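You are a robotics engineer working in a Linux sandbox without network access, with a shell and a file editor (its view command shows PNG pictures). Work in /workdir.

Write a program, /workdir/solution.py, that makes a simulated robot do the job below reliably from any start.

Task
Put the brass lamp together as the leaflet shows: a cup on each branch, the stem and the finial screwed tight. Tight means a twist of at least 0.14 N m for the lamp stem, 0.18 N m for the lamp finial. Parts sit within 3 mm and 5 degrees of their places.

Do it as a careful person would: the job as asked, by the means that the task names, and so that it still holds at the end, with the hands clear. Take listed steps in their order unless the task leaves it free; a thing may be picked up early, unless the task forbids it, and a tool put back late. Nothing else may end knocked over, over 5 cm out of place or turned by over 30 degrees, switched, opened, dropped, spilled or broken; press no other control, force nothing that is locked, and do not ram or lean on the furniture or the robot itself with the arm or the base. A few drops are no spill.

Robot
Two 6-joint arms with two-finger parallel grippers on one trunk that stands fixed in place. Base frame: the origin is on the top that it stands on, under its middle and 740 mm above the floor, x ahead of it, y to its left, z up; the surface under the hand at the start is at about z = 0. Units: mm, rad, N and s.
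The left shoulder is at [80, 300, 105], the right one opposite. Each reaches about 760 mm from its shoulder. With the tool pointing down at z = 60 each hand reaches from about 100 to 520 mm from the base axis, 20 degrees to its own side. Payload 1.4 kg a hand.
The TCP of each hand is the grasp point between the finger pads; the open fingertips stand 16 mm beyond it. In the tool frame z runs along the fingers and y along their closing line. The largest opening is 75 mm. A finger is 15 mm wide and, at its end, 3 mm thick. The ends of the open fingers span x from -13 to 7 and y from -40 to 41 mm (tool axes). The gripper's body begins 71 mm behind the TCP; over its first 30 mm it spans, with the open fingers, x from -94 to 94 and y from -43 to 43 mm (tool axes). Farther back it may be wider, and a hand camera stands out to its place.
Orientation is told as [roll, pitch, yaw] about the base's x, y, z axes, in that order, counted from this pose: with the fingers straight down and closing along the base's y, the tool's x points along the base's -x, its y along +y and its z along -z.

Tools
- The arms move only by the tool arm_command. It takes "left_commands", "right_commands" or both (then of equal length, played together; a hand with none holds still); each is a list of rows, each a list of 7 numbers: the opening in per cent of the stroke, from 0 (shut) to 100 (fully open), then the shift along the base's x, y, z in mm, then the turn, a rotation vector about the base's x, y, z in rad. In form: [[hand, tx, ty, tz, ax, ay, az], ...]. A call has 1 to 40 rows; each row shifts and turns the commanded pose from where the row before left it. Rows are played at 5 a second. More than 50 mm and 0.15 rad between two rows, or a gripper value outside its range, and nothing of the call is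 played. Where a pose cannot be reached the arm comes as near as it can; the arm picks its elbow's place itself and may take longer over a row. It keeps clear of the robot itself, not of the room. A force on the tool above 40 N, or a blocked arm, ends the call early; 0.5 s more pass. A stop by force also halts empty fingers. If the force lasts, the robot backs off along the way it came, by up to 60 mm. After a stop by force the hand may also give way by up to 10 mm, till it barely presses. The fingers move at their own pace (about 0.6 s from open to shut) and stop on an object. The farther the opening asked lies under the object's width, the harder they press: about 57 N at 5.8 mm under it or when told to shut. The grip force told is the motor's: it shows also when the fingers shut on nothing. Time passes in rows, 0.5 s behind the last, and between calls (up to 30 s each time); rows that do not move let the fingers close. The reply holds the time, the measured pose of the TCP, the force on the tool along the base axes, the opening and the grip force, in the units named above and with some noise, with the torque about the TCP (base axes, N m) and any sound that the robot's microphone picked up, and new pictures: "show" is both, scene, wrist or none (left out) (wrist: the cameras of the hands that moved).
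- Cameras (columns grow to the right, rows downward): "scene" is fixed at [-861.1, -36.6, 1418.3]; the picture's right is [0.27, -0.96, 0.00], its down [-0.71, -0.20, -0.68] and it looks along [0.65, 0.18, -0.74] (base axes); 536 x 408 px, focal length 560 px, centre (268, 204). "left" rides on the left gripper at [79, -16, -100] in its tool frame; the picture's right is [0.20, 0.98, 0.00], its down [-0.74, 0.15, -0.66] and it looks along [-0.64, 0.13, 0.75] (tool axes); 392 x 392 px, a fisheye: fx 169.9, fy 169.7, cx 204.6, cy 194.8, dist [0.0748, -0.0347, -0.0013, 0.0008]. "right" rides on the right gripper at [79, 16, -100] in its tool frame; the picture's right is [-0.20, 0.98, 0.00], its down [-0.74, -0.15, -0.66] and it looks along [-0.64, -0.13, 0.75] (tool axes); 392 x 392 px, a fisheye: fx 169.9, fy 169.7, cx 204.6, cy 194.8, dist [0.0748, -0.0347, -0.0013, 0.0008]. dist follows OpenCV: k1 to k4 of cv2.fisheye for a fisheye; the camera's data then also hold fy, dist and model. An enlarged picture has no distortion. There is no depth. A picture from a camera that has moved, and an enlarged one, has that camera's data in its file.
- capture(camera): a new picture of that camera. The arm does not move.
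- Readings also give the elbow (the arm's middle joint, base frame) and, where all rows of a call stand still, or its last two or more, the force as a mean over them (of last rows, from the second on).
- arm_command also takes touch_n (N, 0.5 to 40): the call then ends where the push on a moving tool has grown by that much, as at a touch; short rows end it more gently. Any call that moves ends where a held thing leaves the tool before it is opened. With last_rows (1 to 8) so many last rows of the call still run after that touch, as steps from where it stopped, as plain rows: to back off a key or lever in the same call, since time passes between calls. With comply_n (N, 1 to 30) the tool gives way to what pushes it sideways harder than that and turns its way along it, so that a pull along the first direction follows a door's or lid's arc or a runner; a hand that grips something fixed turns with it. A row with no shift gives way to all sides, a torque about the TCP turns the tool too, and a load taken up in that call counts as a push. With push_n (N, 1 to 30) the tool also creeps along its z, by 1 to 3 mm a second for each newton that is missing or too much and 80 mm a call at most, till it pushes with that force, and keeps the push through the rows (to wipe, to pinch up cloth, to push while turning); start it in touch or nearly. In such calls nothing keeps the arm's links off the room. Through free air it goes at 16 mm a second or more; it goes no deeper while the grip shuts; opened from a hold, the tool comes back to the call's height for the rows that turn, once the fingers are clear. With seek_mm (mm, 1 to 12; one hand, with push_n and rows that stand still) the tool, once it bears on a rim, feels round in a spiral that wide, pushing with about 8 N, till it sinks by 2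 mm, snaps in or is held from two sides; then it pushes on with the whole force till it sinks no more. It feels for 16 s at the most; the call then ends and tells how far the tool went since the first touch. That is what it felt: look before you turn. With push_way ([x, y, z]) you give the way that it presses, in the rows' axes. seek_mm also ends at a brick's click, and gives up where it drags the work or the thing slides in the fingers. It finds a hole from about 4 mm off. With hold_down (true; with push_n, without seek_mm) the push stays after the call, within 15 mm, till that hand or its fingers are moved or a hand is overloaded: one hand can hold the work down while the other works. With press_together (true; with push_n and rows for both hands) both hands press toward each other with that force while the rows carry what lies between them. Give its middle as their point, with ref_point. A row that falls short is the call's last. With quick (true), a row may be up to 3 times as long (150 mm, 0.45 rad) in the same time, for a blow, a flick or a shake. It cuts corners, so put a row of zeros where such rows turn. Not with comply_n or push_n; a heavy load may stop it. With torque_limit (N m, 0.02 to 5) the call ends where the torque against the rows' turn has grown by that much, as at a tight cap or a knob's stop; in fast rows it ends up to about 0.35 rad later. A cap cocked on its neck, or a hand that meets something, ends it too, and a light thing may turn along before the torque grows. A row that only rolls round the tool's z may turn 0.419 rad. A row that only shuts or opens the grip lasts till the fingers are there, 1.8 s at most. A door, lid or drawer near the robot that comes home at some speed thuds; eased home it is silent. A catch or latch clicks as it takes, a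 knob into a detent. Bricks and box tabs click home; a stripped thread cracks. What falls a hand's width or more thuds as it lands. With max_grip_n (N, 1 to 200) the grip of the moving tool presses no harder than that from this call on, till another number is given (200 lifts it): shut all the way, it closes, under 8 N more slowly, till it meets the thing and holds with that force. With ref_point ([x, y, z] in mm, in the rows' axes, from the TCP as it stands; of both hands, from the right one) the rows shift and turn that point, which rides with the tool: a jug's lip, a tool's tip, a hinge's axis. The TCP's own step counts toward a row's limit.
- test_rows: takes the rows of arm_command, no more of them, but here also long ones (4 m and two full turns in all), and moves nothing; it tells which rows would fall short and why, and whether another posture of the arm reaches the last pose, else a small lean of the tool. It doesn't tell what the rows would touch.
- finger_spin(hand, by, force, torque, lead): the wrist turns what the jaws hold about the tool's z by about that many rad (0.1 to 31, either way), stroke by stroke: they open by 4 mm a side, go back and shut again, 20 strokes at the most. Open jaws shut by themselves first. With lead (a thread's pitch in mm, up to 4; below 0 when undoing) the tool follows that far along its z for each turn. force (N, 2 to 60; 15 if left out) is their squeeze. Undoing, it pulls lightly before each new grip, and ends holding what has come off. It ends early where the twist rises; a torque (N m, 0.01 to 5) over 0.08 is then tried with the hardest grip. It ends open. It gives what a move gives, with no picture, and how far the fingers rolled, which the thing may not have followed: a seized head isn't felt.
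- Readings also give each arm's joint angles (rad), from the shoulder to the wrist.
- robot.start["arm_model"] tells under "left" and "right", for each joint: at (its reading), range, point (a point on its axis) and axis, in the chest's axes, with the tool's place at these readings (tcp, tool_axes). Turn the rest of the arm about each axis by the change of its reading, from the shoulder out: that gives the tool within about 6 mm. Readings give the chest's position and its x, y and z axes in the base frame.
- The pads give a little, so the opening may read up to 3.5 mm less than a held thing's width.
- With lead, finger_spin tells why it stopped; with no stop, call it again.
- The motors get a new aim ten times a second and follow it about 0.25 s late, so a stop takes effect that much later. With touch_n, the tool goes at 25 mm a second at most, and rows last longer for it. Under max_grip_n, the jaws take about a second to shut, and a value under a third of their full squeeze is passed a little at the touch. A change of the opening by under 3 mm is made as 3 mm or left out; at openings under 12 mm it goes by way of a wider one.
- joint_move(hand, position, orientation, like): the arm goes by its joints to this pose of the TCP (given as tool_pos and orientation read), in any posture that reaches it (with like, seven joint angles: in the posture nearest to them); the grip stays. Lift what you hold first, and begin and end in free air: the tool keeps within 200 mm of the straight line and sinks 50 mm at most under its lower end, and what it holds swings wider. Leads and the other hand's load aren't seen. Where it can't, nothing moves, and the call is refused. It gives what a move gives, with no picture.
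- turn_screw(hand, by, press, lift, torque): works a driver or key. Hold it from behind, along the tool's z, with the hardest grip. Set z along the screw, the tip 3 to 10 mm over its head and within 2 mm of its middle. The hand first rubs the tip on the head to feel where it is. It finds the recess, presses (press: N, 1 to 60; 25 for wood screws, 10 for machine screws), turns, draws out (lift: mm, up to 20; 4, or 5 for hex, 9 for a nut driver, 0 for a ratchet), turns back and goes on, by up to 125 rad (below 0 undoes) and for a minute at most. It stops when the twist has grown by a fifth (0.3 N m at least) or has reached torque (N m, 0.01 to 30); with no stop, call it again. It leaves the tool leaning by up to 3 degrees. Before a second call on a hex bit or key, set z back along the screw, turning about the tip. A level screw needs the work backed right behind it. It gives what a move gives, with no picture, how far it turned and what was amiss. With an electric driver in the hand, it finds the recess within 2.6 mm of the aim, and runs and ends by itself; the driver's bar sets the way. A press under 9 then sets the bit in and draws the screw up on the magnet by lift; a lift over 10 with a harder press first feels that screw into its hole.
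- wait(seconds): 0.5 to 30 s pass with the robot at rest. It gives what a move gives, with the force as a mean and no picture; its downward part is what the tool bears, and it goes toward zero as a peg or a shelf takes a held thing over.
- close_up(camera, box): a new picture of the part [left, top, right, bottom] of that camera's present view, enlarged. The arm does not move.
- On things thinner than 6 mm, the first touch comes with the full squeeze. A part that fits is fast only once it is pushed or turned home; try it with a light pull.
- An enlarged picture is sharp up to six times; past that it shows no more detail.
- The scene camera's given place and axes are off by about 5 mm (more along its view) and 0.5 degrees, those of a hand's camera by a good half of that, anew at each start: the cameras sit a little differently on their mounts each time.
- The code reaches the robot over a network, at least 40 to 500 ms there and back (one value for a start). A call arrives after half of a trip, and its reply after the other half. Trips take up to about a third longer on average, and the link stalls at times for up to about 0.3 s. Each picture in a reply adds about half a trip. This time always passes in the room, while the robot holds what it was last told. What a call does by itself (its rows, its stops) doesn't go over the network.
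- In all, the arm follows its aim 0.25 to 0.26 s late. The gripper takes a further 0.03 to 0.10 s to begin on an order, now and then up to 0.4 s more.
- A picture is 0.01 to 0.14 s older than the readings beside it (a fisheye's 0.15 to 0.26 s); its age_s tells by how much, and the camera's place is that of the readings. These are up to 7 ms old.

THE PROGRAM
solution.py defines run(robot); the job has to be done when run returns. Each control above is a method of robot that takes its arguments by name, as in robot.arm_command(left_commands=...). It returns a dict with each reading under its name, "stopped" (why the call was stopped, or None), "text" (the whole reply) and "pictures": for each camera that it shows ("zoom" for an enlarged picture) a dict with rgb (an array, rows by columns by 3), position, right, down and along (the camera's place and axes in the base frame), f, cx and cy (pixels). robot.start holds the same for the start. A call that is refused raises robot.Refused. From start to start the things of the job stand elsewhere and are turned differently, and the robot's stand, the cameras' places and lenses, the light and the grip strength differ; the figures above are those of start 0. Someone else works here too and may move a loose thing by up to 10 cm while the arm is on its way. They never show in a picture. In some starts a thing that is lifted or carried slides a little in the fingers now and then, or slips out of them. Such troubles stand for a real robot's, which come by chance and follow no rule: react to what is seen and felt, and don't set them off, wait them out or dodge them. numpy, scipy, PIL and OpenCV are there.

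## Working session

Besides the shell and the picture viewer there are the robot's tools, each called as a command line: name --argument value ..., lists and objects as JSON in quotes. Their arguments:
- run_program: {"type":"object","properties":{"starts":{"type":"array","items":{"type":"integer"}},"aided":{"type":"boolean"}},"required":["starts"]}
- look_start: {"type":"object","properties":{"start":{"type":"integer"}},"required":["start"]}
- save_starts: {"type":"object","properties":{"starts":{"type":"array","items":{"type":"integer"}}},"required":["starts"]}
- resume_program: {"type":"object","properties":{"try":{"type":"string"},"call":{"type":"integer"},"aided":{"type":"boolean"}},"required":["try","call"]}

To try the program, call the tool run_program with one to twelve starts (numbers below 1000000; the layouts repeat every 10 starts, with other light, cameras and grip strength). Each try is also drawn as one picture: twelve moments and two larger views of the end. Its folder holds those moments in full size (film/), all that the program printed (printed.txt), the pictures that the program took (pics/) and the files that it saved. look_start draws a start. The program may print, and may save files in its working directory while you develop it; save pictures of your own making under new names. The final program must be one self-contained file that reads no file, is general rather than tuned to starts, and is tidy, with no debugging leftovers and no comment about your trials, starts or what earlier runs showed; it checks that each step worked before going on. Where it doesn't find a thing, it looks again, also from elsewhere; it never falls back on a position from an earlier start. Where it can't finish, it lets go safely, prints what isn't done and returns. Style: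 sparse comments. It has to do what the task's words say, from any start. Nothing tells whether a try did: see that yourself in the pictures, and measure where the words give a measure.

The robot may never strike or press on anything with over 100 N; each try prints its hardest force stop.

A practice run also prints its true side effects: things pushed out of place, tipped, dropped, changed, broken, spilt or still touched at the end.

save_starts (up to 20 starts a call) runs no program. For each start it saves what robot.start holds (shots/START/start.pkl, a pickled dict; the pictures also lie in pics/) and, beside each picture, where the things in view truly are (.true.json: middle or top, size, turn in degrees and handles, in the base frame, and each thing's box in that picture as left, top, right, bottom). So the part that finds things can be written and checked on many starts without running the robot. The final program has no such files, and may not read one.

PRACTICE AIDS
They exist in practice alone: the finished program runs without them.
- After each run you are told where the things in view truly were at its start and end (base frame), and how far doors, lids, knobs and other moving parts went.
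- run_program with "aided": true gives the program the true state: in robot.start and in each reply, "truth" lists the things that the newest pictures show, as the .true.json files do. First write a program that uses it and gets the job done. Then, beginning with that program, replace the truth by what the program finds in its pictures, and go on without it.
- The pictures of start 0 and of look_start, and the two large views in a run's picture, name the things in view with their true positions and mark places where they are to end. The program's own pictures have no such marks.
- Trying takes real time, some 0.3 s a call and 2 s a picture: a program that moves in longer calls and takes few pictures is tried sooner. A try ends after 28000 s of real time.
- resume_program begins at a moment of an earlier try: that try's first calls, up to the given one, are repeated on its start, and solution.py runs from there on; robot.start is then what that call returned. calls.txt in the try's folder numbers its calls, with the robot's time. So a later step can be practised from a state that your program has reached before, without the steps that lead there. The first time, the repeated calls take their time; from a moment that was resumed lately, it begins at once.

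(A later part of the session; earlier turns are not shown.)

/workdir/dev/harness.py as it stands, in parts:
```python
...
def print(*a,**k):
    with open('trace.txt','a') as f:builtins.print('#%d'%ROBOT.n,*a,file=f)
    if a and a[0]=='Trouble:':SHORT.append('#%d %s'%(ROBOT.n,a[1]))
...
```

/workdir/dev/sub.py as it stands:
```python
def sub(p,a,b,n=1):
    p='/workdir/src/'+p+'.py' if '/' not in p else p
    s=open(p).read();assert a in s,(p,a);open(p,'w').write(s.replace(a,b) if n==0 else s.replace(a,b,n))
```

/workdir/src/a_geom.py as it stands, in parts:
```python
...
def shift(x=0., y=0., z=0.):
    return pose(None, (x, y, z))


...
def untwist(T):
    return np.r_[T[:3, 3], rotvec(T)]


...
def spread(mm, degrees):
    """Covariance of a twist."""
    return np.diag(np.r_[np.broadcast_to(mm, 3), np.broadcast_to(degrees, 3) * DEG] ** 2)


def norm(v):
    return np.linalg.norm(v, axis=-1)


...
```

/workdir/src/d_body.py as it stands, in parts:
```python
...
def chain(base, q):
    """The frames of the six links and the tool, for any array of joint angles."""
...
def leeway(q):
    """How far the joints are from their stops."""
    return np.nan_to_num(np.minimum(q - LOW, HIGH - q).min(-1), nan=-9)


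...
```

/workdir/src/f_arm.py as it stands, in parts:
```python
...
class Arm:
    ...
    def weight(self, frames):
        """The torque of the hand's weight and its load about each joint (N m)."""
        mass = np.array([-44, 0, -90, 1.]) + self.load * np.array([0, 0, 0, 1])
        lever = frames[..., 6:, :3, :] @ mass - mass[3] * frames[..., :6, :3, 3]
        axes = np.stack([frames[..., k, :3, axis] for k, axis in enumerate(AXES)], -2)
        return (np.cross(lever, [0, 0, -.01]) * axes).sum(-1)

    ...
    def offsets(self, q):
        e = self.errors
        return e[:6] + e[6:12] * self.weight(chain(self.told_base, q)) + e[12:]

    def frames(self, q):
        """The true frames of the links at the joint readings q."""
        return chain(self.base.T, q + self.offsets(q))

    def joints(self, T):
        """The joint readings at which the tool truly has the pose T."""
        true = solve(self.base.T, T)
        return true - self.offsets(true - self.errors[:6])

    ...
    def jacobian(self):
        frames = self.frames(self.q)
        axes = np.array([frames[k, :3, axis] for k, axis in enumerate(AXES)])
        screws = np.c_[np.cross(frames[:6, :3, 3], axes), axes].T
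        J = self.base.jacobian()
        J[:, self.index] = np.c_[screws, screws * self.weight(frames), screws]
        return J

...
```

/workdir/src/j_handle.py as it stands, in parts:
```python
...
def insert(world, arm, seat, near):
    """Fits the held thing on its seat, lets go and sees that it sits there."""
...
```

```bash
cd /workdir; cat src/c_vision.py src/l_find.py
```

```text
# ---------------------------------------------------------------- pictures

class View:
    """A picture with its camera; T is the camera's pose as told."""

    def __init__(self, picture):
        self.rgb = np.ascontiguousarray(picture['rgb'])
        self.h, self.w = self.rgb.shape[:2]
        self.f, self.centre = picture['f'], np.array([picture['cx'], picture['cy']])
        self.dist = picture.get('dist') if picture.get('model') == 'fisheye' else None
        u, _, v = np.linalg.svd(np.array([picture[k] for k in ('right', 'down', 'along')]).T)
        self.T = pose(u @ v, picture['position'])
        self._tensor, self._maps = None, {}

    def bend(self, t):
        return t * np.polyval([*self.dist[::-1], 1], t * t)

    def project(self, P):
        """Pixel indices of points given in the camera's frame."""
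        if self.dist is None:
            xy = P[..., :2] / np.maximum(P[..., 2:], 1.)
        else:
            xy = unit(P[..., :2]) * self.bend(np.arctan2(norm(P[..., :2]), P[..., 2]))[..., None]
        return self.f * xy + self.centre - .5

    def rays(self, pixels):
        xy = (np.asarray(pixels, float) + .5 - self.centre) / self.f
        if self.dist is None:
            return unit(np.concatenate([xy, np.ones_like(xy[..., :1])], -1))
        grid = np.linspace(0, 1.4, 141)
        t = np.interp(norm(xy), self.bend(grid), grid)[..., None]
        return np.concatenate([unit(xy) * np.sin(t), np.cos(t)], -1)

    def inside(self, u, border=3):
        return (u > border).all(-1) & (u < [self.w - 1 - border, self.h - 1 - border]).all(-1)

    def box_for(self, P, border):
        """The box whose enlargement shows the points P (camera frame)."""
        size = np.array([self.w, self.h])
        if self.dist is None:
            u = np.clip(self.project(P) + .5, 0, size)
            half = np.clip((np.ptp(u, axis=0) / size).max() * (.5 + border), 1 / 14, .5) * size
            middle = np.clip((u.min(0) + u.max(0)) / 2, half, size - half)
            return np.r_[middle - half, middle + half]
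        xy = np.clip(P[:, :2] / np.maximum(P[:, 2:], 1.), -1.5, 1.5)
        middle = (xy.min(0) + xy.max(0)) / 2
        wanted = np.r_[middle, max(np.ptp(xy, axis=0).max() * (.5 + border), .17)]
        shape = np.array([(-1, -.3), (1, -.3), (-1, .3), (1, .3)])

        def miss(box):
            rays = self.rays(box[:2] + box[2] * shape - .5)
            corners = rays[:, :2] / rays[:, 2:]
            return np.r_[(corners.min(0) + corners.max(0)) / 2, np.ptp(corners, axis=0).max() / 2] - wanted

        box = least_squares(miss, np.r_[self.project(np.r_[middle, 1.]), 20.], bounds=([0, 0, 10], [*size, 190])).x
        return np.clip(box[:2] + box[2] * shape[[0, 3]], 0, size).ravel()

    def tensor(self):
        """Colour gradient tensor, relative to the local brightness."""
        if self._tensor is None:
            image = cv2.GaussianBlur(self.rgb.astype(np.float32), (0, 0), .8)
            level = cv2.GaussianBlur(image.mean(2), (0, 0), 8) + 40
            gx, gy = (cv2.Scharr(image, -1, *d) / (32 * level[..., None]) for d in ((1, 0), (0, 1)))
            self._tensor = np.dstack([(gx * gx).sum(2), (gx * gy).sum(2), (gy * gy).sum(2)])
        return self._tensor

    def edge_maps(self, scale):
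        """Edge strength in eight directions, on a grid coarser by scale."""
        if scale not in self._maps:
            xx, xy, yy = self.tensor().transpose(2, 0, 1)
            size = np.sqrt(xx + yy)
            sharp = np.maximum(size - .7 * cv2.GaussianBlur(size, (0, 0), 2.5) - .01, 0)
            strength, direction = sharp / (sharp + .03), np.arctan2(2 * xy, xx - yy)
            maps = []
            for k in range(8):
                m = strength * np.maximum(np.cos(direction - k * np.pi / 4), 0) ** 2
                m = cv2.dilate(m.astype(np.float32), np.ones((scale | 1, scale | 1), np.uint8))
                m = cv2.GaussianBlur(m, (0, 0), .6 * scale)[::scale, ::scale]
                maps.append(m - .5 * cv2.blur(m, (9, 9)))
            self._maps[scale] = np.array(maps)
        return self._maps[scale]

    def peaks(self, u, n, reach):
        """Offsets and strengths of the edges met along the normals n from the pixels u."""
        steps = np.arange(-reach - 1, reach + 2, dtype=np.float32)
        t = n[:, ::-1] * [-1, 1]
        tensor = 0
        for side in (-1.5, 0, 1.5):
            at = ((u + side * t)[:, None] + steps[:, None] * n[:, None]).astype(np.float32)
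            tensor = tensor + cv2.remap(self.tensor(), at, None, cv2.INTER_LINEAR) / 3
        c2, s2 = (n[:, :1] ** 2 - n[:, 1:] ** 2), 2 * n[:, :1] * n[:, 1:]
        g = np.sqrt(np.maximum((tensor[..., 0] - tensor[..., 2]) * c2 + 2 * tensor[..., 1] * s2, 0))
        a, b, c = g[:, :-2], g[:, 1:-1], g[:, 2:]
        curve = np.maximum(2 * b - a - c, 1e-9)
        offsets = steps[1:-1] + np.clip((c - a) / (2 * curve), -.5, .5)
        size = np.maximum(np.minimum(b, 5 * curve) - .015, 0)
        strength = np.where((b >= a) & (b > c), size / (size + .05), 0)
        best = np.argsort(-strength, 1)[:, :5]
        return np.take_along_axis(offsets, best, 1), np.take_along_axis(strength, best, 1)


def visible_edges(view, shape, T, others=()):
    """The edges of a shape at pose T (camera frame) that neither it nor the others hide."""
    eye = inv(T)[:3, 3]
    p, m, out, use, contour = shape.candidates(eye)
    P = apply(T, p)
    index = np.flatnonzero(use & (P[:, 2] > 15) & view.inside(view.project(P)))
    probe = p[index] + .25 * out[index] + .4 * unit(eye - p[index])
    seen = ~shape.hides(eye, probe)
    for other, S in others:
        back = inv(S)
        seen[seen] = ~other.hides(back[:3, 3], apply(back @ T, probe[seen]))
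    index = index[seen]
    return p[index], m[index], contour[index], index


def linearise(view, T, p, m):
    """Pixels, image normals and the pixel shift along them for a twist of the shape."""
    P, M = apply(T, p), m @ T[:3, :3].T
    gain = view.f / (P[:, 2] * norm(M[:, :2]))
    return view.project(P), unit(M[:, :2]), np.c_[m, np.cross(p, m)] * gain[:, None]


def slide(view, u, n, reach, scale):
    """Edge score for each shift of the pixels u within reach, and the grid's half width."""
    maps = view.edge_maps(scale)
    r = int(np.ceil(reach / scale))
    padded = np.pad(maps, ((0, 0), (r, r + 1), (r, r + 1)))
    channel = np.round(np.arctan2(n[:, 1], n[:, 0]) / (np.pi / 8)).astype(int) % 8
    score = np.zeros((2 * r + 1, 2 * r + 1), np.float32)
    for k, (x, y) in zip(channel, np.round(u / scale).astype(int)):
        score += padded[k, y:y + 2 * r + 1, x:x + 2 * r + 1]
    return score / max(len(u), 1), r


class Fit:
    """A shape's pose in the camera's frame, the information on its twist, and the share of edges found."""

    def __init__(self, T, info=np.zeros((6, 6)), quality=0., count=0):
        self.T, self.info, self.quality, self.count = T, info, quality, count


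def refine(view, shape, T, prior, cov, others=(), widths=(3., 2., 1.3, .9, .7)):
    stiffness = np.linalg.inv(cov)
    for width in widths:
        p, m, contour, _ = visible_edges(view, shape, T, others)
        if len(p) < 12:
            return Fit(T)
        u, n, J = linearise(view, T, p, m)
        offsets, strength = view.peaks(u, n, int(3 * width + 2))
        share = np.where(contour, 1., .6)
        away, d = untwist(inv(prior) @ T), np.zeros(6)
        for _ in range(6):
            w = strength * np.exp(-.5 * ((offsets - (J @ d)[:, None]) / width) ** 2)
            total = w.sum(1)
            weight = share * total / (total + .25) / (3 * width ** 2)
            info = J.T @ (J * weight[:, None])
            pull = J.T @ (weight * (w * offsets).sum(1) / (total + 1e-9))
            d = np.linalg.solve(info + stiffness, pull - stiffness @ away)
        T = T @ twist(d)
    found = w.max(1) / (w.max(1) + .15)
    return Fit(T, info, (share * found).sum() / share.sum(), len(p))


def fit(view, shape, prior, cov, others=(), tries=3):
    """Fits a shape near its prior pose (camera frame): a search over shifts, then all six freedoms."""
    p, m, _, _ = visible_edges(view, shape, prior, others)
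    if len(p) < 12:
        return Fit(prior)
    u, n, J = linearise(view, prior, p, m)
    centre = p.mean(0)
    P = apply(prior, centre)
    lever = prior[:3, :3] @ np.c_[np.eye(3), -skew(centre)]
    G = view.f / P[2] * np.c_[np.eye(2), -P[:2] / P[2]] @ lever
    S = G @ cov @ G.T
    gain = cov @ G.T @ np.linalg.inv(S)
    rest = cov - gain @ G @ cov
    blur = np.sqrt(((J @ rest) * J).sum(1).mean())
    reach = min(3 * np.sqrt(np.linalg.eigvalsh(S).max()), 150) + 2
    scale = int(np.clip(max(blur, reach / 30), 1, 4))
    pick = slice(None, None, 1 + len(u) // 500)
    score, r = slide(view, u[pick], n[pick], reach, scale)
    grid = np.dstack(np.meshgrid(*[np.arange(-r, r + 1) * scale] * 2))
    score = score * np.exp(-.02 * ((grid @ np.linalg.inv(S + 4 * np.eye(2))) * grid).sum(2))
    tops = (score >= cv2.dilate(score, np.ones((5, 5), np.uint8))) & (score >= .7 * score.max())
    starts = grid[tops][np.argsort(-score[tops])[:tries]]
    first = float(np.clip(blur, 1.5, 6))
    widths = [w for w in (6., 4., 2.8, 2.) if w < first * 1.3] + [1.4, 1., .7]
    fits = [refine(view, shape, prior @ twist(gain @ s), prior, cov, others, widths) for s in starts]
    return max(fits, key=lambda f: f.quality, default=Fit(prior))
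# ---------------------------------------------------------------- finding things

COUNTS = dict(foot=1, branch=5, cup=5, stem=1, dish=1, spacer=1, bowl=1, finial=1, rack=1, can=1)
YAWS = dict(foot=np.arange(0, 72, 12), branch=np.arange(0, 360, 7.5), stem=np.arange(0, 360, 7.5), rack=np.arange(0, 360, 5))


def colours(view):
    """Masks of the brass, the wood and the table in a picture."""
    level = np.log(cv2.GaussianBlur(view.rgb.astype(np.float32), (0, 0), 1) + 10)
    red, yellow = level[..., 0] - level[..., 1], level[..., 1] - level[..., 2]
    glint = (level[..., 0] > 5.5) & (yellow > .15)
    brass = ((yellow > .5) | glint) & (red > -.03)
    dull = ~brass & (red > .22) & (yellow > -.15)
    hue = cv2.GaussianBlur(yellow - .4 * red, (0, 0), 1.5)
    wood = dull & (hue > np.percentile(np.r_[hue[dull], -.1], 30) + .09)
    return brass, wood, dull & ~wood


def morph(mask, how, size):
    return cv2.morphologyEx(mask.astype(np.uint8), how, cv2.getStructuringElement(cv2.MORPH_ELLIPSE, (size, size))) > 0


def on_level(view, camera, pixels, z):
    """Where the rays of these pixels meet the height z."""
    rays = view.rays(pixels) @ camera[:3, :3].T
    return camera[:3, 3] + rays * (z - camera[2, 3]) / np.minimum(rays[..., 2:], -.02)


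def covered(world, view, camera, things):
    """The pixels that the robot, the leaflet or these things take up."""
    mask, back = np.zeros((view.h, view.w), np.uint8), inv(camera)
    solids = [apply(t.T, t.shape.faces) for t in things] + ([apply(world.leaflet.T, LEAFLET.faces)] if world.leaflet else [])
    for face in apply(back, np.concatenate(solids + [np.zeros((0, 3, 3))])):
        if face[:, 2].min() > 10:
            cv2.fillConvexPoly(mask, np.clip(view.project(face), -9999, 9999).round().astype(np.int32), 1)
    balls = moved(back, np.vstack([arm.balls(arm.q, arm.width) for arm in world.arms.values()] + [MAST]))
    balls = balls[(balls[:, 2] > balls[:, 3] + 25)]
    robot = np.zeros_like(mask)
    for u, r in zip(np.clip(view.project(balls[:, :3]), -9999, 9999), view.f * balls[:, 3] / balls[:, 2]):
        cv2.circle(robot, tuple(u.round().astype(int)), int(r), 1, -1)
    return mask > 0, robot > 0


def find_leaflet(world):
    """Finds the leaning leaflet by its bright outline."""
    view, camera = world.view, world.camera.T
    _, robot = covered(world, view, camera, [])
    grey = cv2.morphologyEx(view.rgb.min(2), cv2.MORPH_CLOSE, np.ones((5, 5), np.uint8))
    shade = np.where(robot, np.nan, np.log(cv2.GaussianBlur(grey.astype(np.float32), (0, 0), .7) + 10))
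    up, steps = unit(LEAN), np.linspace(.07, .93, 7)
    rim = [(420 * (s - .5) * EY + end * LEAN, out) for s in steps for end, out in ((0, -up), (1, up))]
    rim += [(210 * side * EY + s * LEAN, side * EY) for s in steps for side in (-1, 1)]
    rim, out = np.array(rim).transpose(1, 0, 2)
    most = np.where(out[:, 2] < 0, 1., .4)
    best = np.array([500., 0, 0])
    for spans, step, turn, band in (((15, 22, 15), 22, 5, 20), ((5, 5, 4), 8, 2, 10), ((4, 4, 4), 2.5, .6, 5)):
        grid = best + np.stack(np.meshgrid(*[np.arange(-n, n + 1) for n in spans]), -1).reshape(-1, 3) * [step, step, turn * DEG]
        scores = np.zeros(len(grid))
        for a in np.unique(grid[:, 2]):
            which = grid[:, 2] == a
            points = np.array([rim - band * out, rim + band * out]) @ rz(a).T + grid[which, None, None] * [1, 1, 0]
            u = view.project(apply(inv(camera), points)).reshape(which.sum(), -1, 2).astype(np.float32)
            seen = cv2.remap(shade, u, None, cv2.INTER_NEAREST, borderValue=np.nan).reshape(-1, 2, len(rim))
            scores[which] = np.nan_to_num(np.clip(seen[:, 0] - seen[:, 1], -most, most), nan=.04).mean(1)
        best = grid[np.argmax(scores)]
    T = pose(rz(best[2]), best * [1, 1, 0])
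    trace('leaflet', best / [1, 1, DEG], scores.max())
    if scores.max() < .12:
        return False
    world.leaflet = Frame(world.belief, None, T, spread((30, 30, .1), (.1, .1, 3)))
    world.belief.measure(world.camera, world.leaflet, inv(camera) @ T, np.linalg.inv(spread((3, 3, 50), (5, 5, 1))))
    return True


def find_table(world):
    """The table's outline by its colour, and the wall at its edge behind the leaflet."""
    count, labels, stats, _ = cv2.connectedComponentsWithStats(morph(colours(world.view)[2], cv2.MORPH_OPEN, 5).astype(np.uint8))
    pixels = np.argwhere(np.isin(labels, [k for k in range(1, count) if stats[k, 4] > 250]))[:, ::-1]
    ground = on_level(world.view, world.camera.T, pixels, 0)[:, :2]
    hull = ConvexHull(np.vstack([ground[norm(ground) < 1500], 50 * SPINS[:, :2, 0]]))
    world.edges = hull.equations
    if world.leaflet:
        T = world.leaflet.T
        back = -(world.edges[:, :2] @ T[:2, 3] + world.edges[:, 2])
        length = norm(np.diff(hull.points[hull.simplices], axis=1)[:, 0]) * (world.edges[:, :2] @ T[:2, 0] > .98) * (back > 120) * (back < 320)
        k = np.argmax(length)
        wall = pose(rz(heading(world.edges[k])), T[:3, 3]) @ shift(back[k]) if length[k] > 250 else T @ shift(LEAN[0] + 20)
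        world.wall = Frame(world.belief, world.leaflet, inv(T) @ wall, spread(0, 0))


def guesses(view, camera, blob, ground, kinds):
    """Poses of parts whose outline covers a blob and spares the bare ground, the best first."""
    centre = np.argwhere(blob).mean(0)[::-1]
    back, found = inv(camera), []
    scale = min(apply(back, on_level(view, camera, centre, 15))[2] / view.f / (3. if 'rack' in kinds else 1.6), 1)
    blob, ground = (cv2.resize(m.astype(np.float32), None, fx=scale, fy=scale, interpolation=cv2.INTER_AREA) for m in (blob, ground))
    rows, columns = np.nonzero(blob > .3)
    low, high = np.array([columns.min(), rows.min()]), np.array([columns.max(), rows.max()]) + 1
    pad = 170
    inside, around = np.pad(1.15 * blob - .85 * ground - .15, pad, constant_values=-.15), np.pad(-blob, pad)
    for kind in kinds:
        for way, rest in enumerate(RESTS[kind]):
            height = apply(rest, SHAPES[kind].middle)[2]
            spot = on_level(view, camera, centre, height) * [1, 1, 0]
            for yaw in YAWS.get(kind, np.arange(0, 360, 15)) if kind in ('foot', 'branch', 'rack') or abs(rest[2, 2]) < .9 else [0]:
                T = pose(rz(yaw * DEG), spot) @ rest
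                u = (view.project(apply(back @ T, SURFACE[kind])) + .5) * scale - .5
                corner = u.min(0).round().astype(int) - 3
                u = (u - corner).round().astype(int)
                if u.max() > 2 * pad - 10:
                    continue
                shape = np.zeros(u.max(0)[::-1] + 4, np.uint8)
                shape[u[:, 1], u[:, 0]] = 1
                shape = cv2.morphologyEx(shape, cv2.MORPH_CLOSE, np.ones((2, 2), np.uint8)).astype(np.float32)
                area, size = shape.sum(), np.array(shape.shape[::-1])
                if not .3 < blob.sum() / area < 12:
                    break
                ring = cv2.dilate(shape, np.ones((5, 5), np.uint8)) - shape
                a = np.maximum(np.minimum(low, high - size) - 5 + pad, 0)
                b = np.maximum(high, low + size) + 5 + pad
                score = sum(cv2.matchTemplate(image[a[1]:b[1], a[0]:b[0]], kernel / kernel.sum(), cv2.TM_CCORR)
                            for image, kernel in ((inside, shape), (around, ring)))
                _, top, _, at = cv2.minMaxLoc(score)
                place = on_level(view, camera, centre + (a - pad + at - corner) / scale, height) * [1, 1, 0]
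                found.append((top + .25 * min(area / blob.sum(), 1), kind, way, yaw, shift(*place - spot) @ T))
    chosen = []
    for guess in sorted(found, key=lambda g: -g[0]):
        alike = [c for c in chosen if c[1] == guess[1]]
        if len(alike) < 6 and (guess[1] == 'foot' or not any(c[2] == guess[2] and abs(wrap((c[3] - guess[3]) * DEG)) < .25 for c in alike)):
            chosen.append(guess)
    return [c for c in chosen[:11] if c[0] > max(chosen[0][0] - .3, .25)]


def identify(world, arm, view, blob, ground, kinds):
    """Adds the thing that explains a blob best, if any does."""
    camera = (arm or world).camera
    back, fits = inv(camera.T), []
    others = [(t.shape, back @ t.T) for t in world.things]
    others.append((Balls(np.vstack([a.balls(a.q, a.width) for a in world.arms.values()] + [MAST])), back))

    def tried(score, kind, way, T, propped=False):
        sight = np.r_[inv(back @ T)[:3, 3], 0, 0, 0]
        cov = about(SHAPES[kind], T, spread(4, 8) if propped else spread((3, 3, .5), (1, 1, 5))) + np.outer(sight, sight) * .01 ** 2
        found = fit(view, SHAPES[kind], back @ T, cov, others, 1)
        flat = pose(rz(rotvec((camera.T @ found.T)[:3, :3] @ T[:3, :3].T)[2])) @ T
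        middle = apply(flat, SHAPES[kind].middle)
        flat = shift(*on_level(view, camera.T, view.project(apply(found.T, SHAPES[kind].middle)), middle[2]) - middle) @ flat
        merit = found.quality + .3 * score - .1 * propped - .08 * (way > 0 and kind not in ('stem', 'finial'))
        fits.append((merit, found, score, kind, way, flat, propped))
        return flat

    for score, kind, way, _, T in guesses(view, camera.T, blob, ground, kinds):
        tried(score, kind, way, T)
    for _, found, score, kind, way, T, _ in sorted(fits, key=lambda f: -f[0])[:3]:
        if found.quality < .6 and kind in JOINTS:
            tried(score, kind, way, tried(score, kind, way, T, True))
    most = max([f[1].quality * f[1].count for f in fits] + [1])
    fits = sorted([(f[0] + .15 * (f[1].quality * f[1].count / most - 1), *f[1:]) for f in fits], key=lambda f: -f[0])
    trace('identify', world, arm, view, fits)
    if not fits or fits[0][0] < .62:
        return None
    merit, found, _, kind, _, flat, propped = fits[0]
    thing = Thing(world.belief, kind, camera.T @ found.T if propped else flat, spread(.15, .25))
    rack = [t for t in world.things if t.kind == 'rack']
    thing.propped = propped or any((np.abs(apply(inv(t.T) @ thing.T, SURFACE[kind])[:, :2]) < [108, 58]).all(1).any() for t in rack)
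    thing.loosen(about(thing.shape, thing.T, spread((25, 25, 10 * thing.propped), (6 * thing.propped, 6 * thing.propped, 8))))
    world.belief.measure(camera, thing, found.T, np.linalg.inv(spread(1 + .008 * norm(found.T[:3, 3]), 4)))
    world.things.append(thing)
    thing.trust = merit
    world.study(arm, view, thing)
    return thing


def unexplained(world, arm, view):
    """Blobs of wood or brass on the table that no known thing accounts for: (mask, bare ground, kinds)."""
    camera = (arm or world).camera.T
    brass, wood, table = colours(view)
    known, robot = covered(world, view, camera, [t for t in world.things if t.kind != 'rack'])
    grain = norm(on_level(view, camera, np.array([view.w, view.h]) / 2, 0) - camera[:3, 3]) / view.f
    size = int(np.clip(4 / grain, 1, 9)) * 2 + 1
    known = morph(known, cv2.MORPH_DILATE, size)
    brass = morph(brass, cv2.MORPH_CLOSE, size) & ~known
    jobs = [(brass, (wood | table) & ~brass, [k for k in COUNTS if k != 'rack'], 110)]
    if not any(t.kind == 'rack' for t in world.things):
        plank = morph(morph(wood & ~morph(brass | known, cv2.MORPH_DILATE, size), cv2.MORPH_OPEN, size), cv2.MORPH_CLOSE, 4 * size + 1)
        jobs.insert(0, (plank, table & ~plank, ['rack'], 4000))
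    blobs = []
    for mask, ground, kinds, least in jobs:
        count, labels, stats, centres = cv2.connectedComponentsWithStats(mask.astype(np.uint8))
        for k in 1 + np.argsort(-stats[1:, 4]):
            place, blob = on_level(view, camera, centres[k], 15), labels == k
            if stats[k, 4] * (norm(place - camera[:3, 3]) / view.f) ** 2 > least and norm(place) < 1150:
                if ground[morph(blob, cv2.MORPH_DILATE, 2 * size + 1) & ~blob].mean() > .2:
                    blobs.append((blob, ground, kinds))
    return blobs


def scan(world, arm, view):
    """Identifies what a picture shows that is not known yet, each blob in a close-up of its own."""
    camera, done = (arm or world).camera, []
    for _ in range(25):
        places = [(on_level(view, camera.T, np.argwhere(b)[::7, ::-1], 10), kinds) for b, _, kinds in unexplained(world, arm, view)]
        places = [(p, kinds) for p, kinds in places if all(norm(p.mean(0) - d) > 10 for d in done)]
        if not places:
            break
        points, kinds = places[0]
        done.append(points.mean(0))
        close = world.enlarge(arm, np.vstack([points + 18 * step for step in (EX, -EX, EY, -EY)]))
        u = close.project(apply(inv(camera.T), points)).astype(int)
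        u = u[close.inside(u)]
        blobs = [b for b in unexplained(world, arm, close) if b[2] == kinds and b[0][u[:, 1], u[:, 0]].sum() > .15 * len(u)]
        if blobs:
            identify(world, arm, close, *blobs[0])
    for kind, count in COUNTS.items():
        for thing in sorted((t for t in world.things if t.kind == kind), key=lambda t: -t.trust - 9 * bool(t.parent))[count:]:
            world.things.remove(thing)
    world.foot = next((t for t in world.things if t.kind == 'foot'), None)


def scan_scene(world, kinds=COUNTS):
    for x in np.linspace(0, .62, 3):
        for y in np.linspace(0, .62, 3):
            box = np.array([x, y, x + .38, y + .38]) * np.tile([world.view.w, world.view.h], 2)
            if missing(world, kinds):
                scan(world, None, View(world.robot.close_up(camera='scene', box=box.tolist())['pictures']['zoom']))


def scan_round(world, arm, place):
    ring = place * [1, 1, 0] + 150 * SPINS[::3, :3, 0]
    scan(world, arm, world.enlarge(arm, ring, 0))


def missing(world, kinds):
    return [kind for kind in kinds if sum(t.kind == kind for t in world.things) < COUNTS[kind]]


def search(world, kinds):
    """Looks for missing things: where one was last seen, with the scene camera, then all over with the hands."""
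    ready = [arm for arm in world.arms.values() if arm.calibrated and not arm.held]
    near = world.focus if world.last_seen is None else world.last_seen
    for arm in ready:
        if norm(arm.T[:3, 3] - near) < 200:
            scan_round(world, arm, near)
    scan_scene(world, kinds)
    grid = np.stack(np.meshgrid(np.arange(-100, 850, 170.), np.arange(-700, 800, 170.), [10.]), -1).reshape(-1, 3)
    grid = grid[world.margin(grid) > -120]
    places = [near * [1, 1, 0]] * 2 + sorted(grid, key=lambda p: norm(p - near))
    for n, place in enumerate(places):
        if not missing(world, kinds):
            return True
        arm = min(world.arms.values(), key=lambda a: norm(a.base.T[:3, 3] - place) - 330 * a.calibrated)
        if 130 < norm(arm.base.T[:2, 3] - place[:2]) < 800 and not arm.held:
            make_room(world, arm, place)
            q = viewpoints(world, arm, place, (260, 440), 25 if arm.calibrated else 45, 100 if norm(place - world.focus) < 400 else 205)
            steep = arm.frames(q)[:, 6, 2, :3] @ arm.mount[:3, 2]
            if go_to_any(world, arm, q[np.argsort(2 * steep + .3 * norm(q - arm.q) * (n != 1))]):
                scan_round(world, arm, place)
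                if n % 6 == 1:
                    scan_scene(world, kinds)
    return not missing(world, kinds)


def survey(world):
    """Lifts the hands out of the scene camera's view and finds the things."""
    for arm in world.arms.values():
        arm.follow([np.r_[arm.q[0], FOLDED[0]]], rest=1)
    for again in range(3):
        world.view = View(world.robot.capture(camera='scene')['pictures']['scene'])
        world.leaflet or find_leaflet(world)
        world.wall or find_table(world)
        if not again:
            park(world, world.arms['left'])
        scan_scene(world)
        if world.leaflet and world.foot:
            break
        park(world, world.arms['left' if again else 'right'], .6)
```

```bash
cd /workdir/dev; cp -r ../src /workdir/dev/src_bak1; cat > /tmp/e1.py <<'EOF'
from sub import sub
sub('d_body','LOW = np.array([-2.583, -1.536, .26,','LOW = np.array([-2.583, -1.536, .53,')
sub('f_arm','''spread((10, 5, 4), (.5, .7, .4)))
        self.errors = np.zeros(18)
        self.errors[9:11] = .5 * DEG
        sizes = np.r_[.4, .6, .6, 3.5, 2, 2.5, 0, .25, .2, .3, .35, .2] * DEG
        self.index = belief.add(self, np.diag(np.r_[sizes, WANDER] ** 2))
''','''spread(2, (.5, 1.1, .4)))
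        # joint offsets, their give under load, a shift of the tool, and offsets that change with each move
        self.errors = np.zeros(21)
        self.errors[9:11] = .5 * DEG
        sizes = np.r_[.4, .6, .6, 3.5, 2, 2.5, 0, .25, .2, .3, .35, .2] * DEG
        self.index = belief.add(self, np.diag(np.r_[sizes, 11, 6, 5, WANDER] ** 2))
''')
sub('f_arm','''        axes = np.stack([frames[..., k, :3, axis] for k, axis in enumerate(AXES)], -2)
        return (np.cross(lever, [0, 0, -.01]) * axes).sum(-1)
''','''        return (np.cross(lever, [0, 0, -.01]) * joint_axes(frames)).sum(-1)
''')
sub('f_arm','''        e = self.errors
        return e[:6] + e[6:12] * self.weight(chain(self.told_base, q)) + e[12:]
''','''        e, frames = self.errors, chain(self.told_base, q)
        return e[:6] + e[6:12] * self.weight(frames) + joint_steps(frames) @ e[12:15] + e[15:]

    def lagging(self, q):
        """How many rows the joints need to follow each step of a list of readings."""
        steps = joint_steps(chain(self.told_base, q)) @ self.errors[12:15]
        return np.nan_to_num(np.abs(np.diff(steps, axis=0)).max(1)) / .02
''')
sub('f_arm','''    def joints(self, T):
        """The joint readings at which the tool truly has the pose T."""
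        true = solve(self.base.T, T)
        return true - self.offsets(true - self.errors[:6])
''','''    def joints(self, T, rounds=1):
        """The joint readings at which the tool truly has the pose T."""
        aim = shift(*-self.errors[12:15]) @ T
        for _ in range(rounds):
            q = solve(self.base.T, aim) - self.errors[:6]
            aim = T @ np.linalg.inv(self.frames(q)[..., 6, :, :]) @ aim
        return solve(self.base.T, aim) - self.errors[:6]
''')
sub('f_arm','''        frames = self.frames(self.q)
        axes = np.array([frames[k, :3, axis] for k, axis in enumerate(AXES)])
        screws = np.c_[np.cross(frames[:6, :3, 3], axes), axes].T
        J = self.base.jacobian()
        J[:, self.index] = np.c_[screws, screws * self.weight(frames), screws]
''','''        frames, told = self.frames(self.q), chain(self.told_base, self.q)
        screws = np.c_[np.cross(frames[:6, :3, 3], joint_axes(frames)), joint_axes(frames)].T
        J = self.base.jacobian()
        J[:, self.index] = np.c_[screws, screws * self.weight(told), screws @ joint_steps(told), screws]
''')
sub('f_arm','self.errors[12:] *= keep','self.errors[15:] *= keep')
sub('f_arm','''np.abs(np.diff(dense, axis=0)).max(1) / .15], 0)''','''np.abs(np.diff(dense, axis=0)).max(1) / .15,
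                       self.lagging(dense)], 0)''')
sub('f_arm','''        q = self.joints(np.array(goals))
        if leeway(q).min() < -.02:
            return 'out of reach'
        poses = [self.aim]
        for goal in chain(self.told_base, q)[:, 6]:
            start = poses[-1]
            d = untwist(inv(start) @ goal)
            n = int(np.ceil(max(norm(d[:3]) / mm, norm(d[3:]) / rad, 1e-3)))
''','''        q = self.joints(np.array(goals), 3)
        if leeway(q).min() < -.025:
            return 'out of reach'
        poses = [self.aim]
        for goal, rows in zip(chain(self.told_base, q)[:, 6], self.lagging(np.vstack([self.q, q]))):
            start = poses[-1]
            d = untwist(inv(start) @ goal)
            n = int(np.ceil(max(norm(d[:3]) / mm, norm(d[3:]) / rad, rows, 1e-3)))
''')
sub('d_body','''def solve(base, T):''','''def joint_axes(frames):
    return np.stack([frames[..., k, :3, axis] for k, axis in enumerate(AXES)], -2)


def joint_steps(frames):
    """The turns of the joints that shift the tool by a millimetre along x, y and z."""
    axes = joint_axes(frames)
    J = np.concatenate([np.cross(axes, frames[..., 6:, :3, 3] - frames[..., :6, :3, 3]) / 1000, axes], -1)
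    return np.linalg.solve(J @ np.swapaxes(J, -1, -2) + .015 ** 2 * np.eye(6), J[..., :3]) / 1000


def solve(base, T):''')
sub('i_grasps','q = solve(self.arm.base.T, way(tools[may])) - self.arm.errors[:6]','q = self.arm.joints(way(tools[may]), 0)')
sub('k_plan','tools = tools[leeway(solve(arm.base.T, tools)) > 0]','tools = tools[leeway(arm.joints(tools, 0)) > 0]')
EOF
python /tmp/e1.py; cat lib.py sim.py dry.py; cat > /tmp/t1.py <<'EOF'
import sys;sys.path.insert(0,'/workdir/dev')
from harness import *
from builtins import print
w=pickle.load(open('/workdir/runs/017_start48/ck595.pkl','rb'))
for a in w.arms.values():
    e=a.errors;a.errors=np.r_[e[:12],0,0,0,e[12:]]
a=w.arms['left'];print(a.errors,a.base.T)
a.errors[12:15]=[18,-6,5]
rng=np.random.default_rng(0)
q=rng.uniform(LOW,HIGH,(2000,6));T=a.frames(q)[:,6]
for r in range(4):
    t0=time.time();qq=a.joints(T,r);t=time.time()-t0
    d=norm(a.frames(qq)[:,6,:3,3]-T[:,:3,3]);ok=np.abs(qq-q).max(1)<.5
    print(r,t,ok.mean(),np.percentile(d[ok],[50,90,99,100]),np.isnan(d).mean())
print(a.joints(shift(2000)@T[:2]))
EOF
python /tmp/t1.py
```

```text
import glob as _g
for _f in sorted(_g.glob('/workdir/src/[a-z]_*.py')):
    exec(compile(open(_f).read(),_f,'exec'))
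np.set_printoptions(precision=2,suppress=True,linewidth=200)
def draw(view,items,s=2,others=(),crop=False):
    im=cv2.resize(view.rgb,None,fx=s,fy=s,interpolation=cv2.INTER_CUBIC);U=[]
    for shape,T,*col in items:
        p,m,c,_=visible_edges(view,shape,T,others)
        if not len(p):continue
        u=(view.project(apply(T,p))+.5)*s-.5;U.append(u)
        for (x,y),k in zip(u,c): cv2.circle(im,(int(x*16),int(y*16)),14,col[0] if col else (0,255,255) if k else (0,90,255),-1,cv2.LINE_AA,4)
    if crop and U:
        U=np.vstack(U);a=np.maximum(U.min(0).astype(int)-15,0);b=U.max(0).astype(int)+15;im=im[a[1]:b[1],a[0]:b[0]].copy()
    return im
NAMES={'foot':'lamp foot','branch':'lamp branch','cup':'oil cup','dish':'drip dish','spacer':'ball spacer','bowl':'oil bowl','stem':'lamp stem','finial':'lamp finial'}
def true_poses(n,t):
    y=t['yaw']*DEG;tl=t['tilt']*DEG;c=np.array(t['centre']);sh=SHAPES[n]
    if n in('stem','finial'): Rs=[rz(y+k*np.pi/2)@ry(tl) for k in range(4)]
    elif n=='branch' and t['tilt']>60: Rs=[rz(y+a)@rx(s*np.pi/2) for s in(1,-1) for a in (0,np.pi)]
    elif n=='branch': Rs=[rz(y)@ry(tl)]
    elif n=='foot': Rs=[rz(y+k*12*DEG) for k in range(6)]
    else: Rs=[rz(y)]
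    return [pose(R,c-R@sh.middle) for R in Rs]
import time,pickle
LOG=[];VERB=[1]
def trace(what,*a):
    if what=='study':
        w,arm,view,thing,prior,f=a
        d=untwist(inv(prior)@f.T)
        if VERB[0] or not f.good or f.surprise>4:print(' [%d] %s sees %s q%.2f n%d s%.1f'%(len(LOG),arm.side if arm else 'scene',thing.kind,f.quality,f.count,f.surprise),'' if f.good else 'BAD',d[:3].round(1),(d[3:]/DEG).round(1))
        cam=(arm or w).camera
        LOG.append(dict(rgb=view.rgb,f=view.f,centre=view.centre,dist=view.dist,kind=thing.kind,prior=prior,T=f.T,q=f.quality,cam=cam.T,told=view.T,info=f.info,side=arm.side if arm else 'scene',
            others=[(next(k for k,s in SHAPES.items() if s is o) if isinstance(o,Shape) else o.balls,S) for o,S in w.blockers(cam,thing)]))
    elif what=='identify':
        w,arm,view,fits=a
        if VERB[0] or not fits or fits[0][0]<.75:print(' [%d] identify'%len(LOG),*(apply((arm or w).camera.T@fits[0][1].T,SHAPES[fits[0][3]].middle).round() if fits else []),*['%s%d%s %.2f(q%.2f s%.2f)'%(f[3],f[4],'p'*f[6],f[0],f[1].quality,f[2]) for f in fits[:3]])
        f=fits[0] if fits else None
        LOG.append(dict(rgb=view.rgb,f=view.f,centre=view.centre,dist=view.dist,kind=f and f[3],T=f and f[1].T,q=f[0] if f else 0,cam=(arm or w).camera.T,told=view.T,side=arm.side if arm else 'scene',others=[]))
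    else: print(what,*a)
def logview(e):
    v=View.__new__(View);v.rgb=e['rgb'] if e['rgb'].ndim==3 else cv2.imdecode(e['rgb'],1);v.h,v.w=v.rgb.shape[:2];v.f,v.centre,v.dist,v.T=e['f'],e['centre'],e['dist'],e['told'];v._tensor=None;v._maps={}
    return v,[(SHAPES[o] if isinstance(o,str) else Balls(o),S) for o,S in e['others']]
def savelog():pickle.dump(LOG,open('log.pkl','wb'))
def truth_pose(kind,t):
    T=true_poses(kind,t)
    if kind=='finial':return T[3]
    return T[0]
def aided_world(robot,truth=None):
    w=World(robot);K={v:k for k,v in NAMES.items()}
    for t in truth or robot.start['truth']:
        if t['name'] in K:
            k=K[t['name']];w.things.append(Thing(w.belief,k,truth_pose(k,t),spread((3,3,.3),(.3,.3,3 if k in('foot','branch') else .1)) if k not in('stem','finial') else spread(2,2)))
    w.foot=[t for t in w.things if t.kind=='foot'][0]
    find_leaflet(w);find_table(w)
    return w

class Proxy:
    def __init__(s):s.r=None;s.n=0
    def __reduce__(s):return 'ROBOT'
    def __getattr__(s,k):
        v=getattr(s.r,k)
        if k in('start','Refused'):return v
        def f(**kw):
            r=v(**kw);s.n+=1;return r
        return f
ROBOT=Proxy()
def wrap_robot(r,n=0):ROBOT.r=r;ROBOT.n=n;return ROBOT
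def checkpoint(o):
    pickle.dump(o,open('ck%d.pkl'%ROBOT.n,'wb'));print('checkpoint',ROBOT.n)
def restore(r,run,n):
    wrap_robot(r,n);return pickle.load(open('/workdir/runs/%s/ck%d.pkl'%(run,n),'rb'))
VERB[0]=0
def loadlog(d):
    L=[]
    with open(d+'/log.pkl','rb') as f:
        while 1:
            try:e=pickle.load(f)
            except EOFError:break
            if isinstance(e,list):return e
            L.append(e)
    return L
from lib import *
import json
class Fake:
    def __init__(s,n):s.start=pickle.load(open(f'/workdir/shots/{n}/start.pkl','rb'))
LEAF={1:(463,60,-44),4:(582,33,-40.5),6:(535,81,-1),8:(478.5,88,-47),9:(496,31,-46.6)}
def fake_world(n):
    w=World(Fake(n));K={v:k for k,v in NAMES.items()}
    for t in json.load(open(f'/workdir/dev/layout{n}.json')):
        if t['name'] in K:
            k=K[t['name']];w.things.append(Thing(w.belief,k,truth_pose(k,t),spread(1,1)))
    w.foot=[t for t in w.things if t.kind=='foot'][0]
    find_leaflet(w);find_table(w)
    return w
if __name__=='__main__':
    for k,v in RESTS.items():print(k,[(round(angle(T[:3,2],EZ)/DEG,1),T[:3,3].round(1)) for T in v],k in GRASPS and len(GRASPS[k].G))
    for n in range(10):
        w=fake_world(n);out=[];t0=time.time()
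        for t in w.things:
            if t.kind=='foot':continue
            sc=[]
            for a in w.arms.values():
                S=Stop(Space(w,a,[t,w.other(a)]),GRASPS[t.kind],t.T,25,True);m=S.grasps.merit;top=-99
                for g in np.argsort(-m-S.hope.max(1)):
                    if m[g]+S.hope[g].max()+7<top:break
                    v,s=S.best(g)
                    if s is not None:top=max(top,v+m[g])
                sc.append(top)
            if max(sc)<8 or sc[0]<0:out.append('%s(%d,%d|%d yaw%d) %.0f/%.0f'%(t.kind,*t.middle[:2],norm(t.middle[:2]-[60,300]),wrap(heading(t.T[:3,0 if t.kind=='branch' else 2])-heading(t.middle[:2]-[60,300]))/DEG,*sc))
        print(n,len(w.things),'%.1fs'%(time.time()-t0),*out)
exec(open("lib.py").read());exec(open("sim.py").read().split("if __name__")[0].replace("from lib import *",""))
import sys
def search(w):pass
def carry(w,t,leg,seat=None):
    T=leg.second.tools[leg.g,leg.j]@inv(leg.first.grasps.G[leg.g]);leg.arm.calibrated=True
    out.append('%s%s%s%s:%.0f'%('' if leg.arm.side=='left' else 'R',t.kind[:3],'' if seat else '(%d,%d>%d,%d,%d)'%(*t.middle[:2],*T[:2,3],angle(T[:3,2],EZ)/DEG),'' if abs(leg.first.grasps.width[leg.g]-PINCHES[t.kind][0][2])<.1 else '[%d]'%leg.first.grasps.width[leg.g],leg.score))
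    t.moves+=1
    if seat:t.reset(seat.host,seat.local,spread(1,1));t.seat=seat;seat.part=t
    else:t.reset(None,T,spread(1,1))
def travel(w,a,q):
    t=w.rk;out.append('RAKE');t.reset(None,shift(*(-45*unit((t.middle-a.base.T[:3,3])*[1,1,0])))@t.T,spread(1,1));raise Replan
_rake=rake
def rake(w,t):w.rk=t;_rake(w,t)
def make_room(*a):pass
def screw(w,a,t,tool,width,arc):out.append('%s arc%d w%d'%(a.side[0],arc/DEG,width))
def trace(*a):
    if a[0]=='rake':out.append('tip%.0f'%a[1])
def recover(w):pass
for n in map(int,sys.argv[1:]):
    w=fake_world(n);w.edges=np.array([[1,0,-900],[-1,0,-100],[0,1,-750],[0,-1,-500.]]);w.edges=np.vstack([w.edges,np.r_[-w.planes[0][:2],-w.planes[0][3]+200]])
    w.arms['left'].calibrated=True;out=[];t0=time.time()
    r=keep_at(w,clear_round_foot,0);out.append('|%.0fs'%(time.time()-t0));r=keep_at(w,next_step,0)
    print(n,r,'%.0fs'%(time.time()-t0),*out,flush=True)
[ 0.   -0.   -0.    0.08 -0.02 -0.04  0.    0.    0.    0.    0.01  0.    0.    0.    0.    0.    0.   -0.   -0.    0.    0.  ] [[  1.    -0.    -0.02  72.28]
 [  0.     1.    -0.   297.23]
 [  0.02   0.     1.    98.59]
 [  0.     0.     0.     1.  ]]Traceback (most recent call last):
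  File "/tmp/e1.py", line 1, in <module>
    from sub import sub
ModuleNotFoundError: No module named 'sub'
Traceback (most recent call last):
  File "/tmp/t1.py", line 10, in <module>
    q=rng.uniform(LOW,HIGH,(2000,6));T=a.frames(q)[:,6]
                                       ~~~~~~~~^^^
  File "/workdir/src/f_arm.py", line 44, in frames
    return chain(self.base.T, q + self.offsets(q))
                                  ~~~~~~~~~~~~^^^
  File "/workdir/src/f_arm.py", line 40, in offsets
    return e[:6] + e[6:12] * self.weight(chain(self.told_base, q)) + e[12:]
           ~~~~~~~~~~~~~~~~~~~~~~~~~~~~~~~~~~~~~~~~~~~~~~~~~~~~~~~~^~~~~~~~
ValueError: operands could not be broadcast together with shapes (2000,6) (9,) 
```

```bash
cd /workdir/dev; export OMP_NUM_THREADS=1; PYTHONPATH=. python /tmp/e1.py; python /tmp/t1.py
```

```text
[ 0.   -0.   -0.    0.08 -0.02 -0.04  0.    0.    0.    0.    0.01  0.    0.    0.    0.    0.    0.   -0.   -0.    0.    0.  ] [[  1.    -0.    -0.02  72.28]
 [  0.     1.    -0.   297.23]
 [  0.02   0.     1.    98.59]
 [  0.     0.     0.     1.  ]]
0 0.0007915496826171875 0.771 [ 5.3  11.45 15.08 18.88] 0.0
1 0.008513689041137695 0.7835 [ 0.21  0.65  7.61 17.59] 0.0005
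2 0.013559341430664062 0.7845 [ 0.    0.09  3.66 17.75] 0.0005
3 0.022067785263061523 0.7875 [ 0.    0.02  4.18 16.49] 0.0005
[[nan nan nan nan nan nan]
 [nan nan nan nan nan nan]]
```

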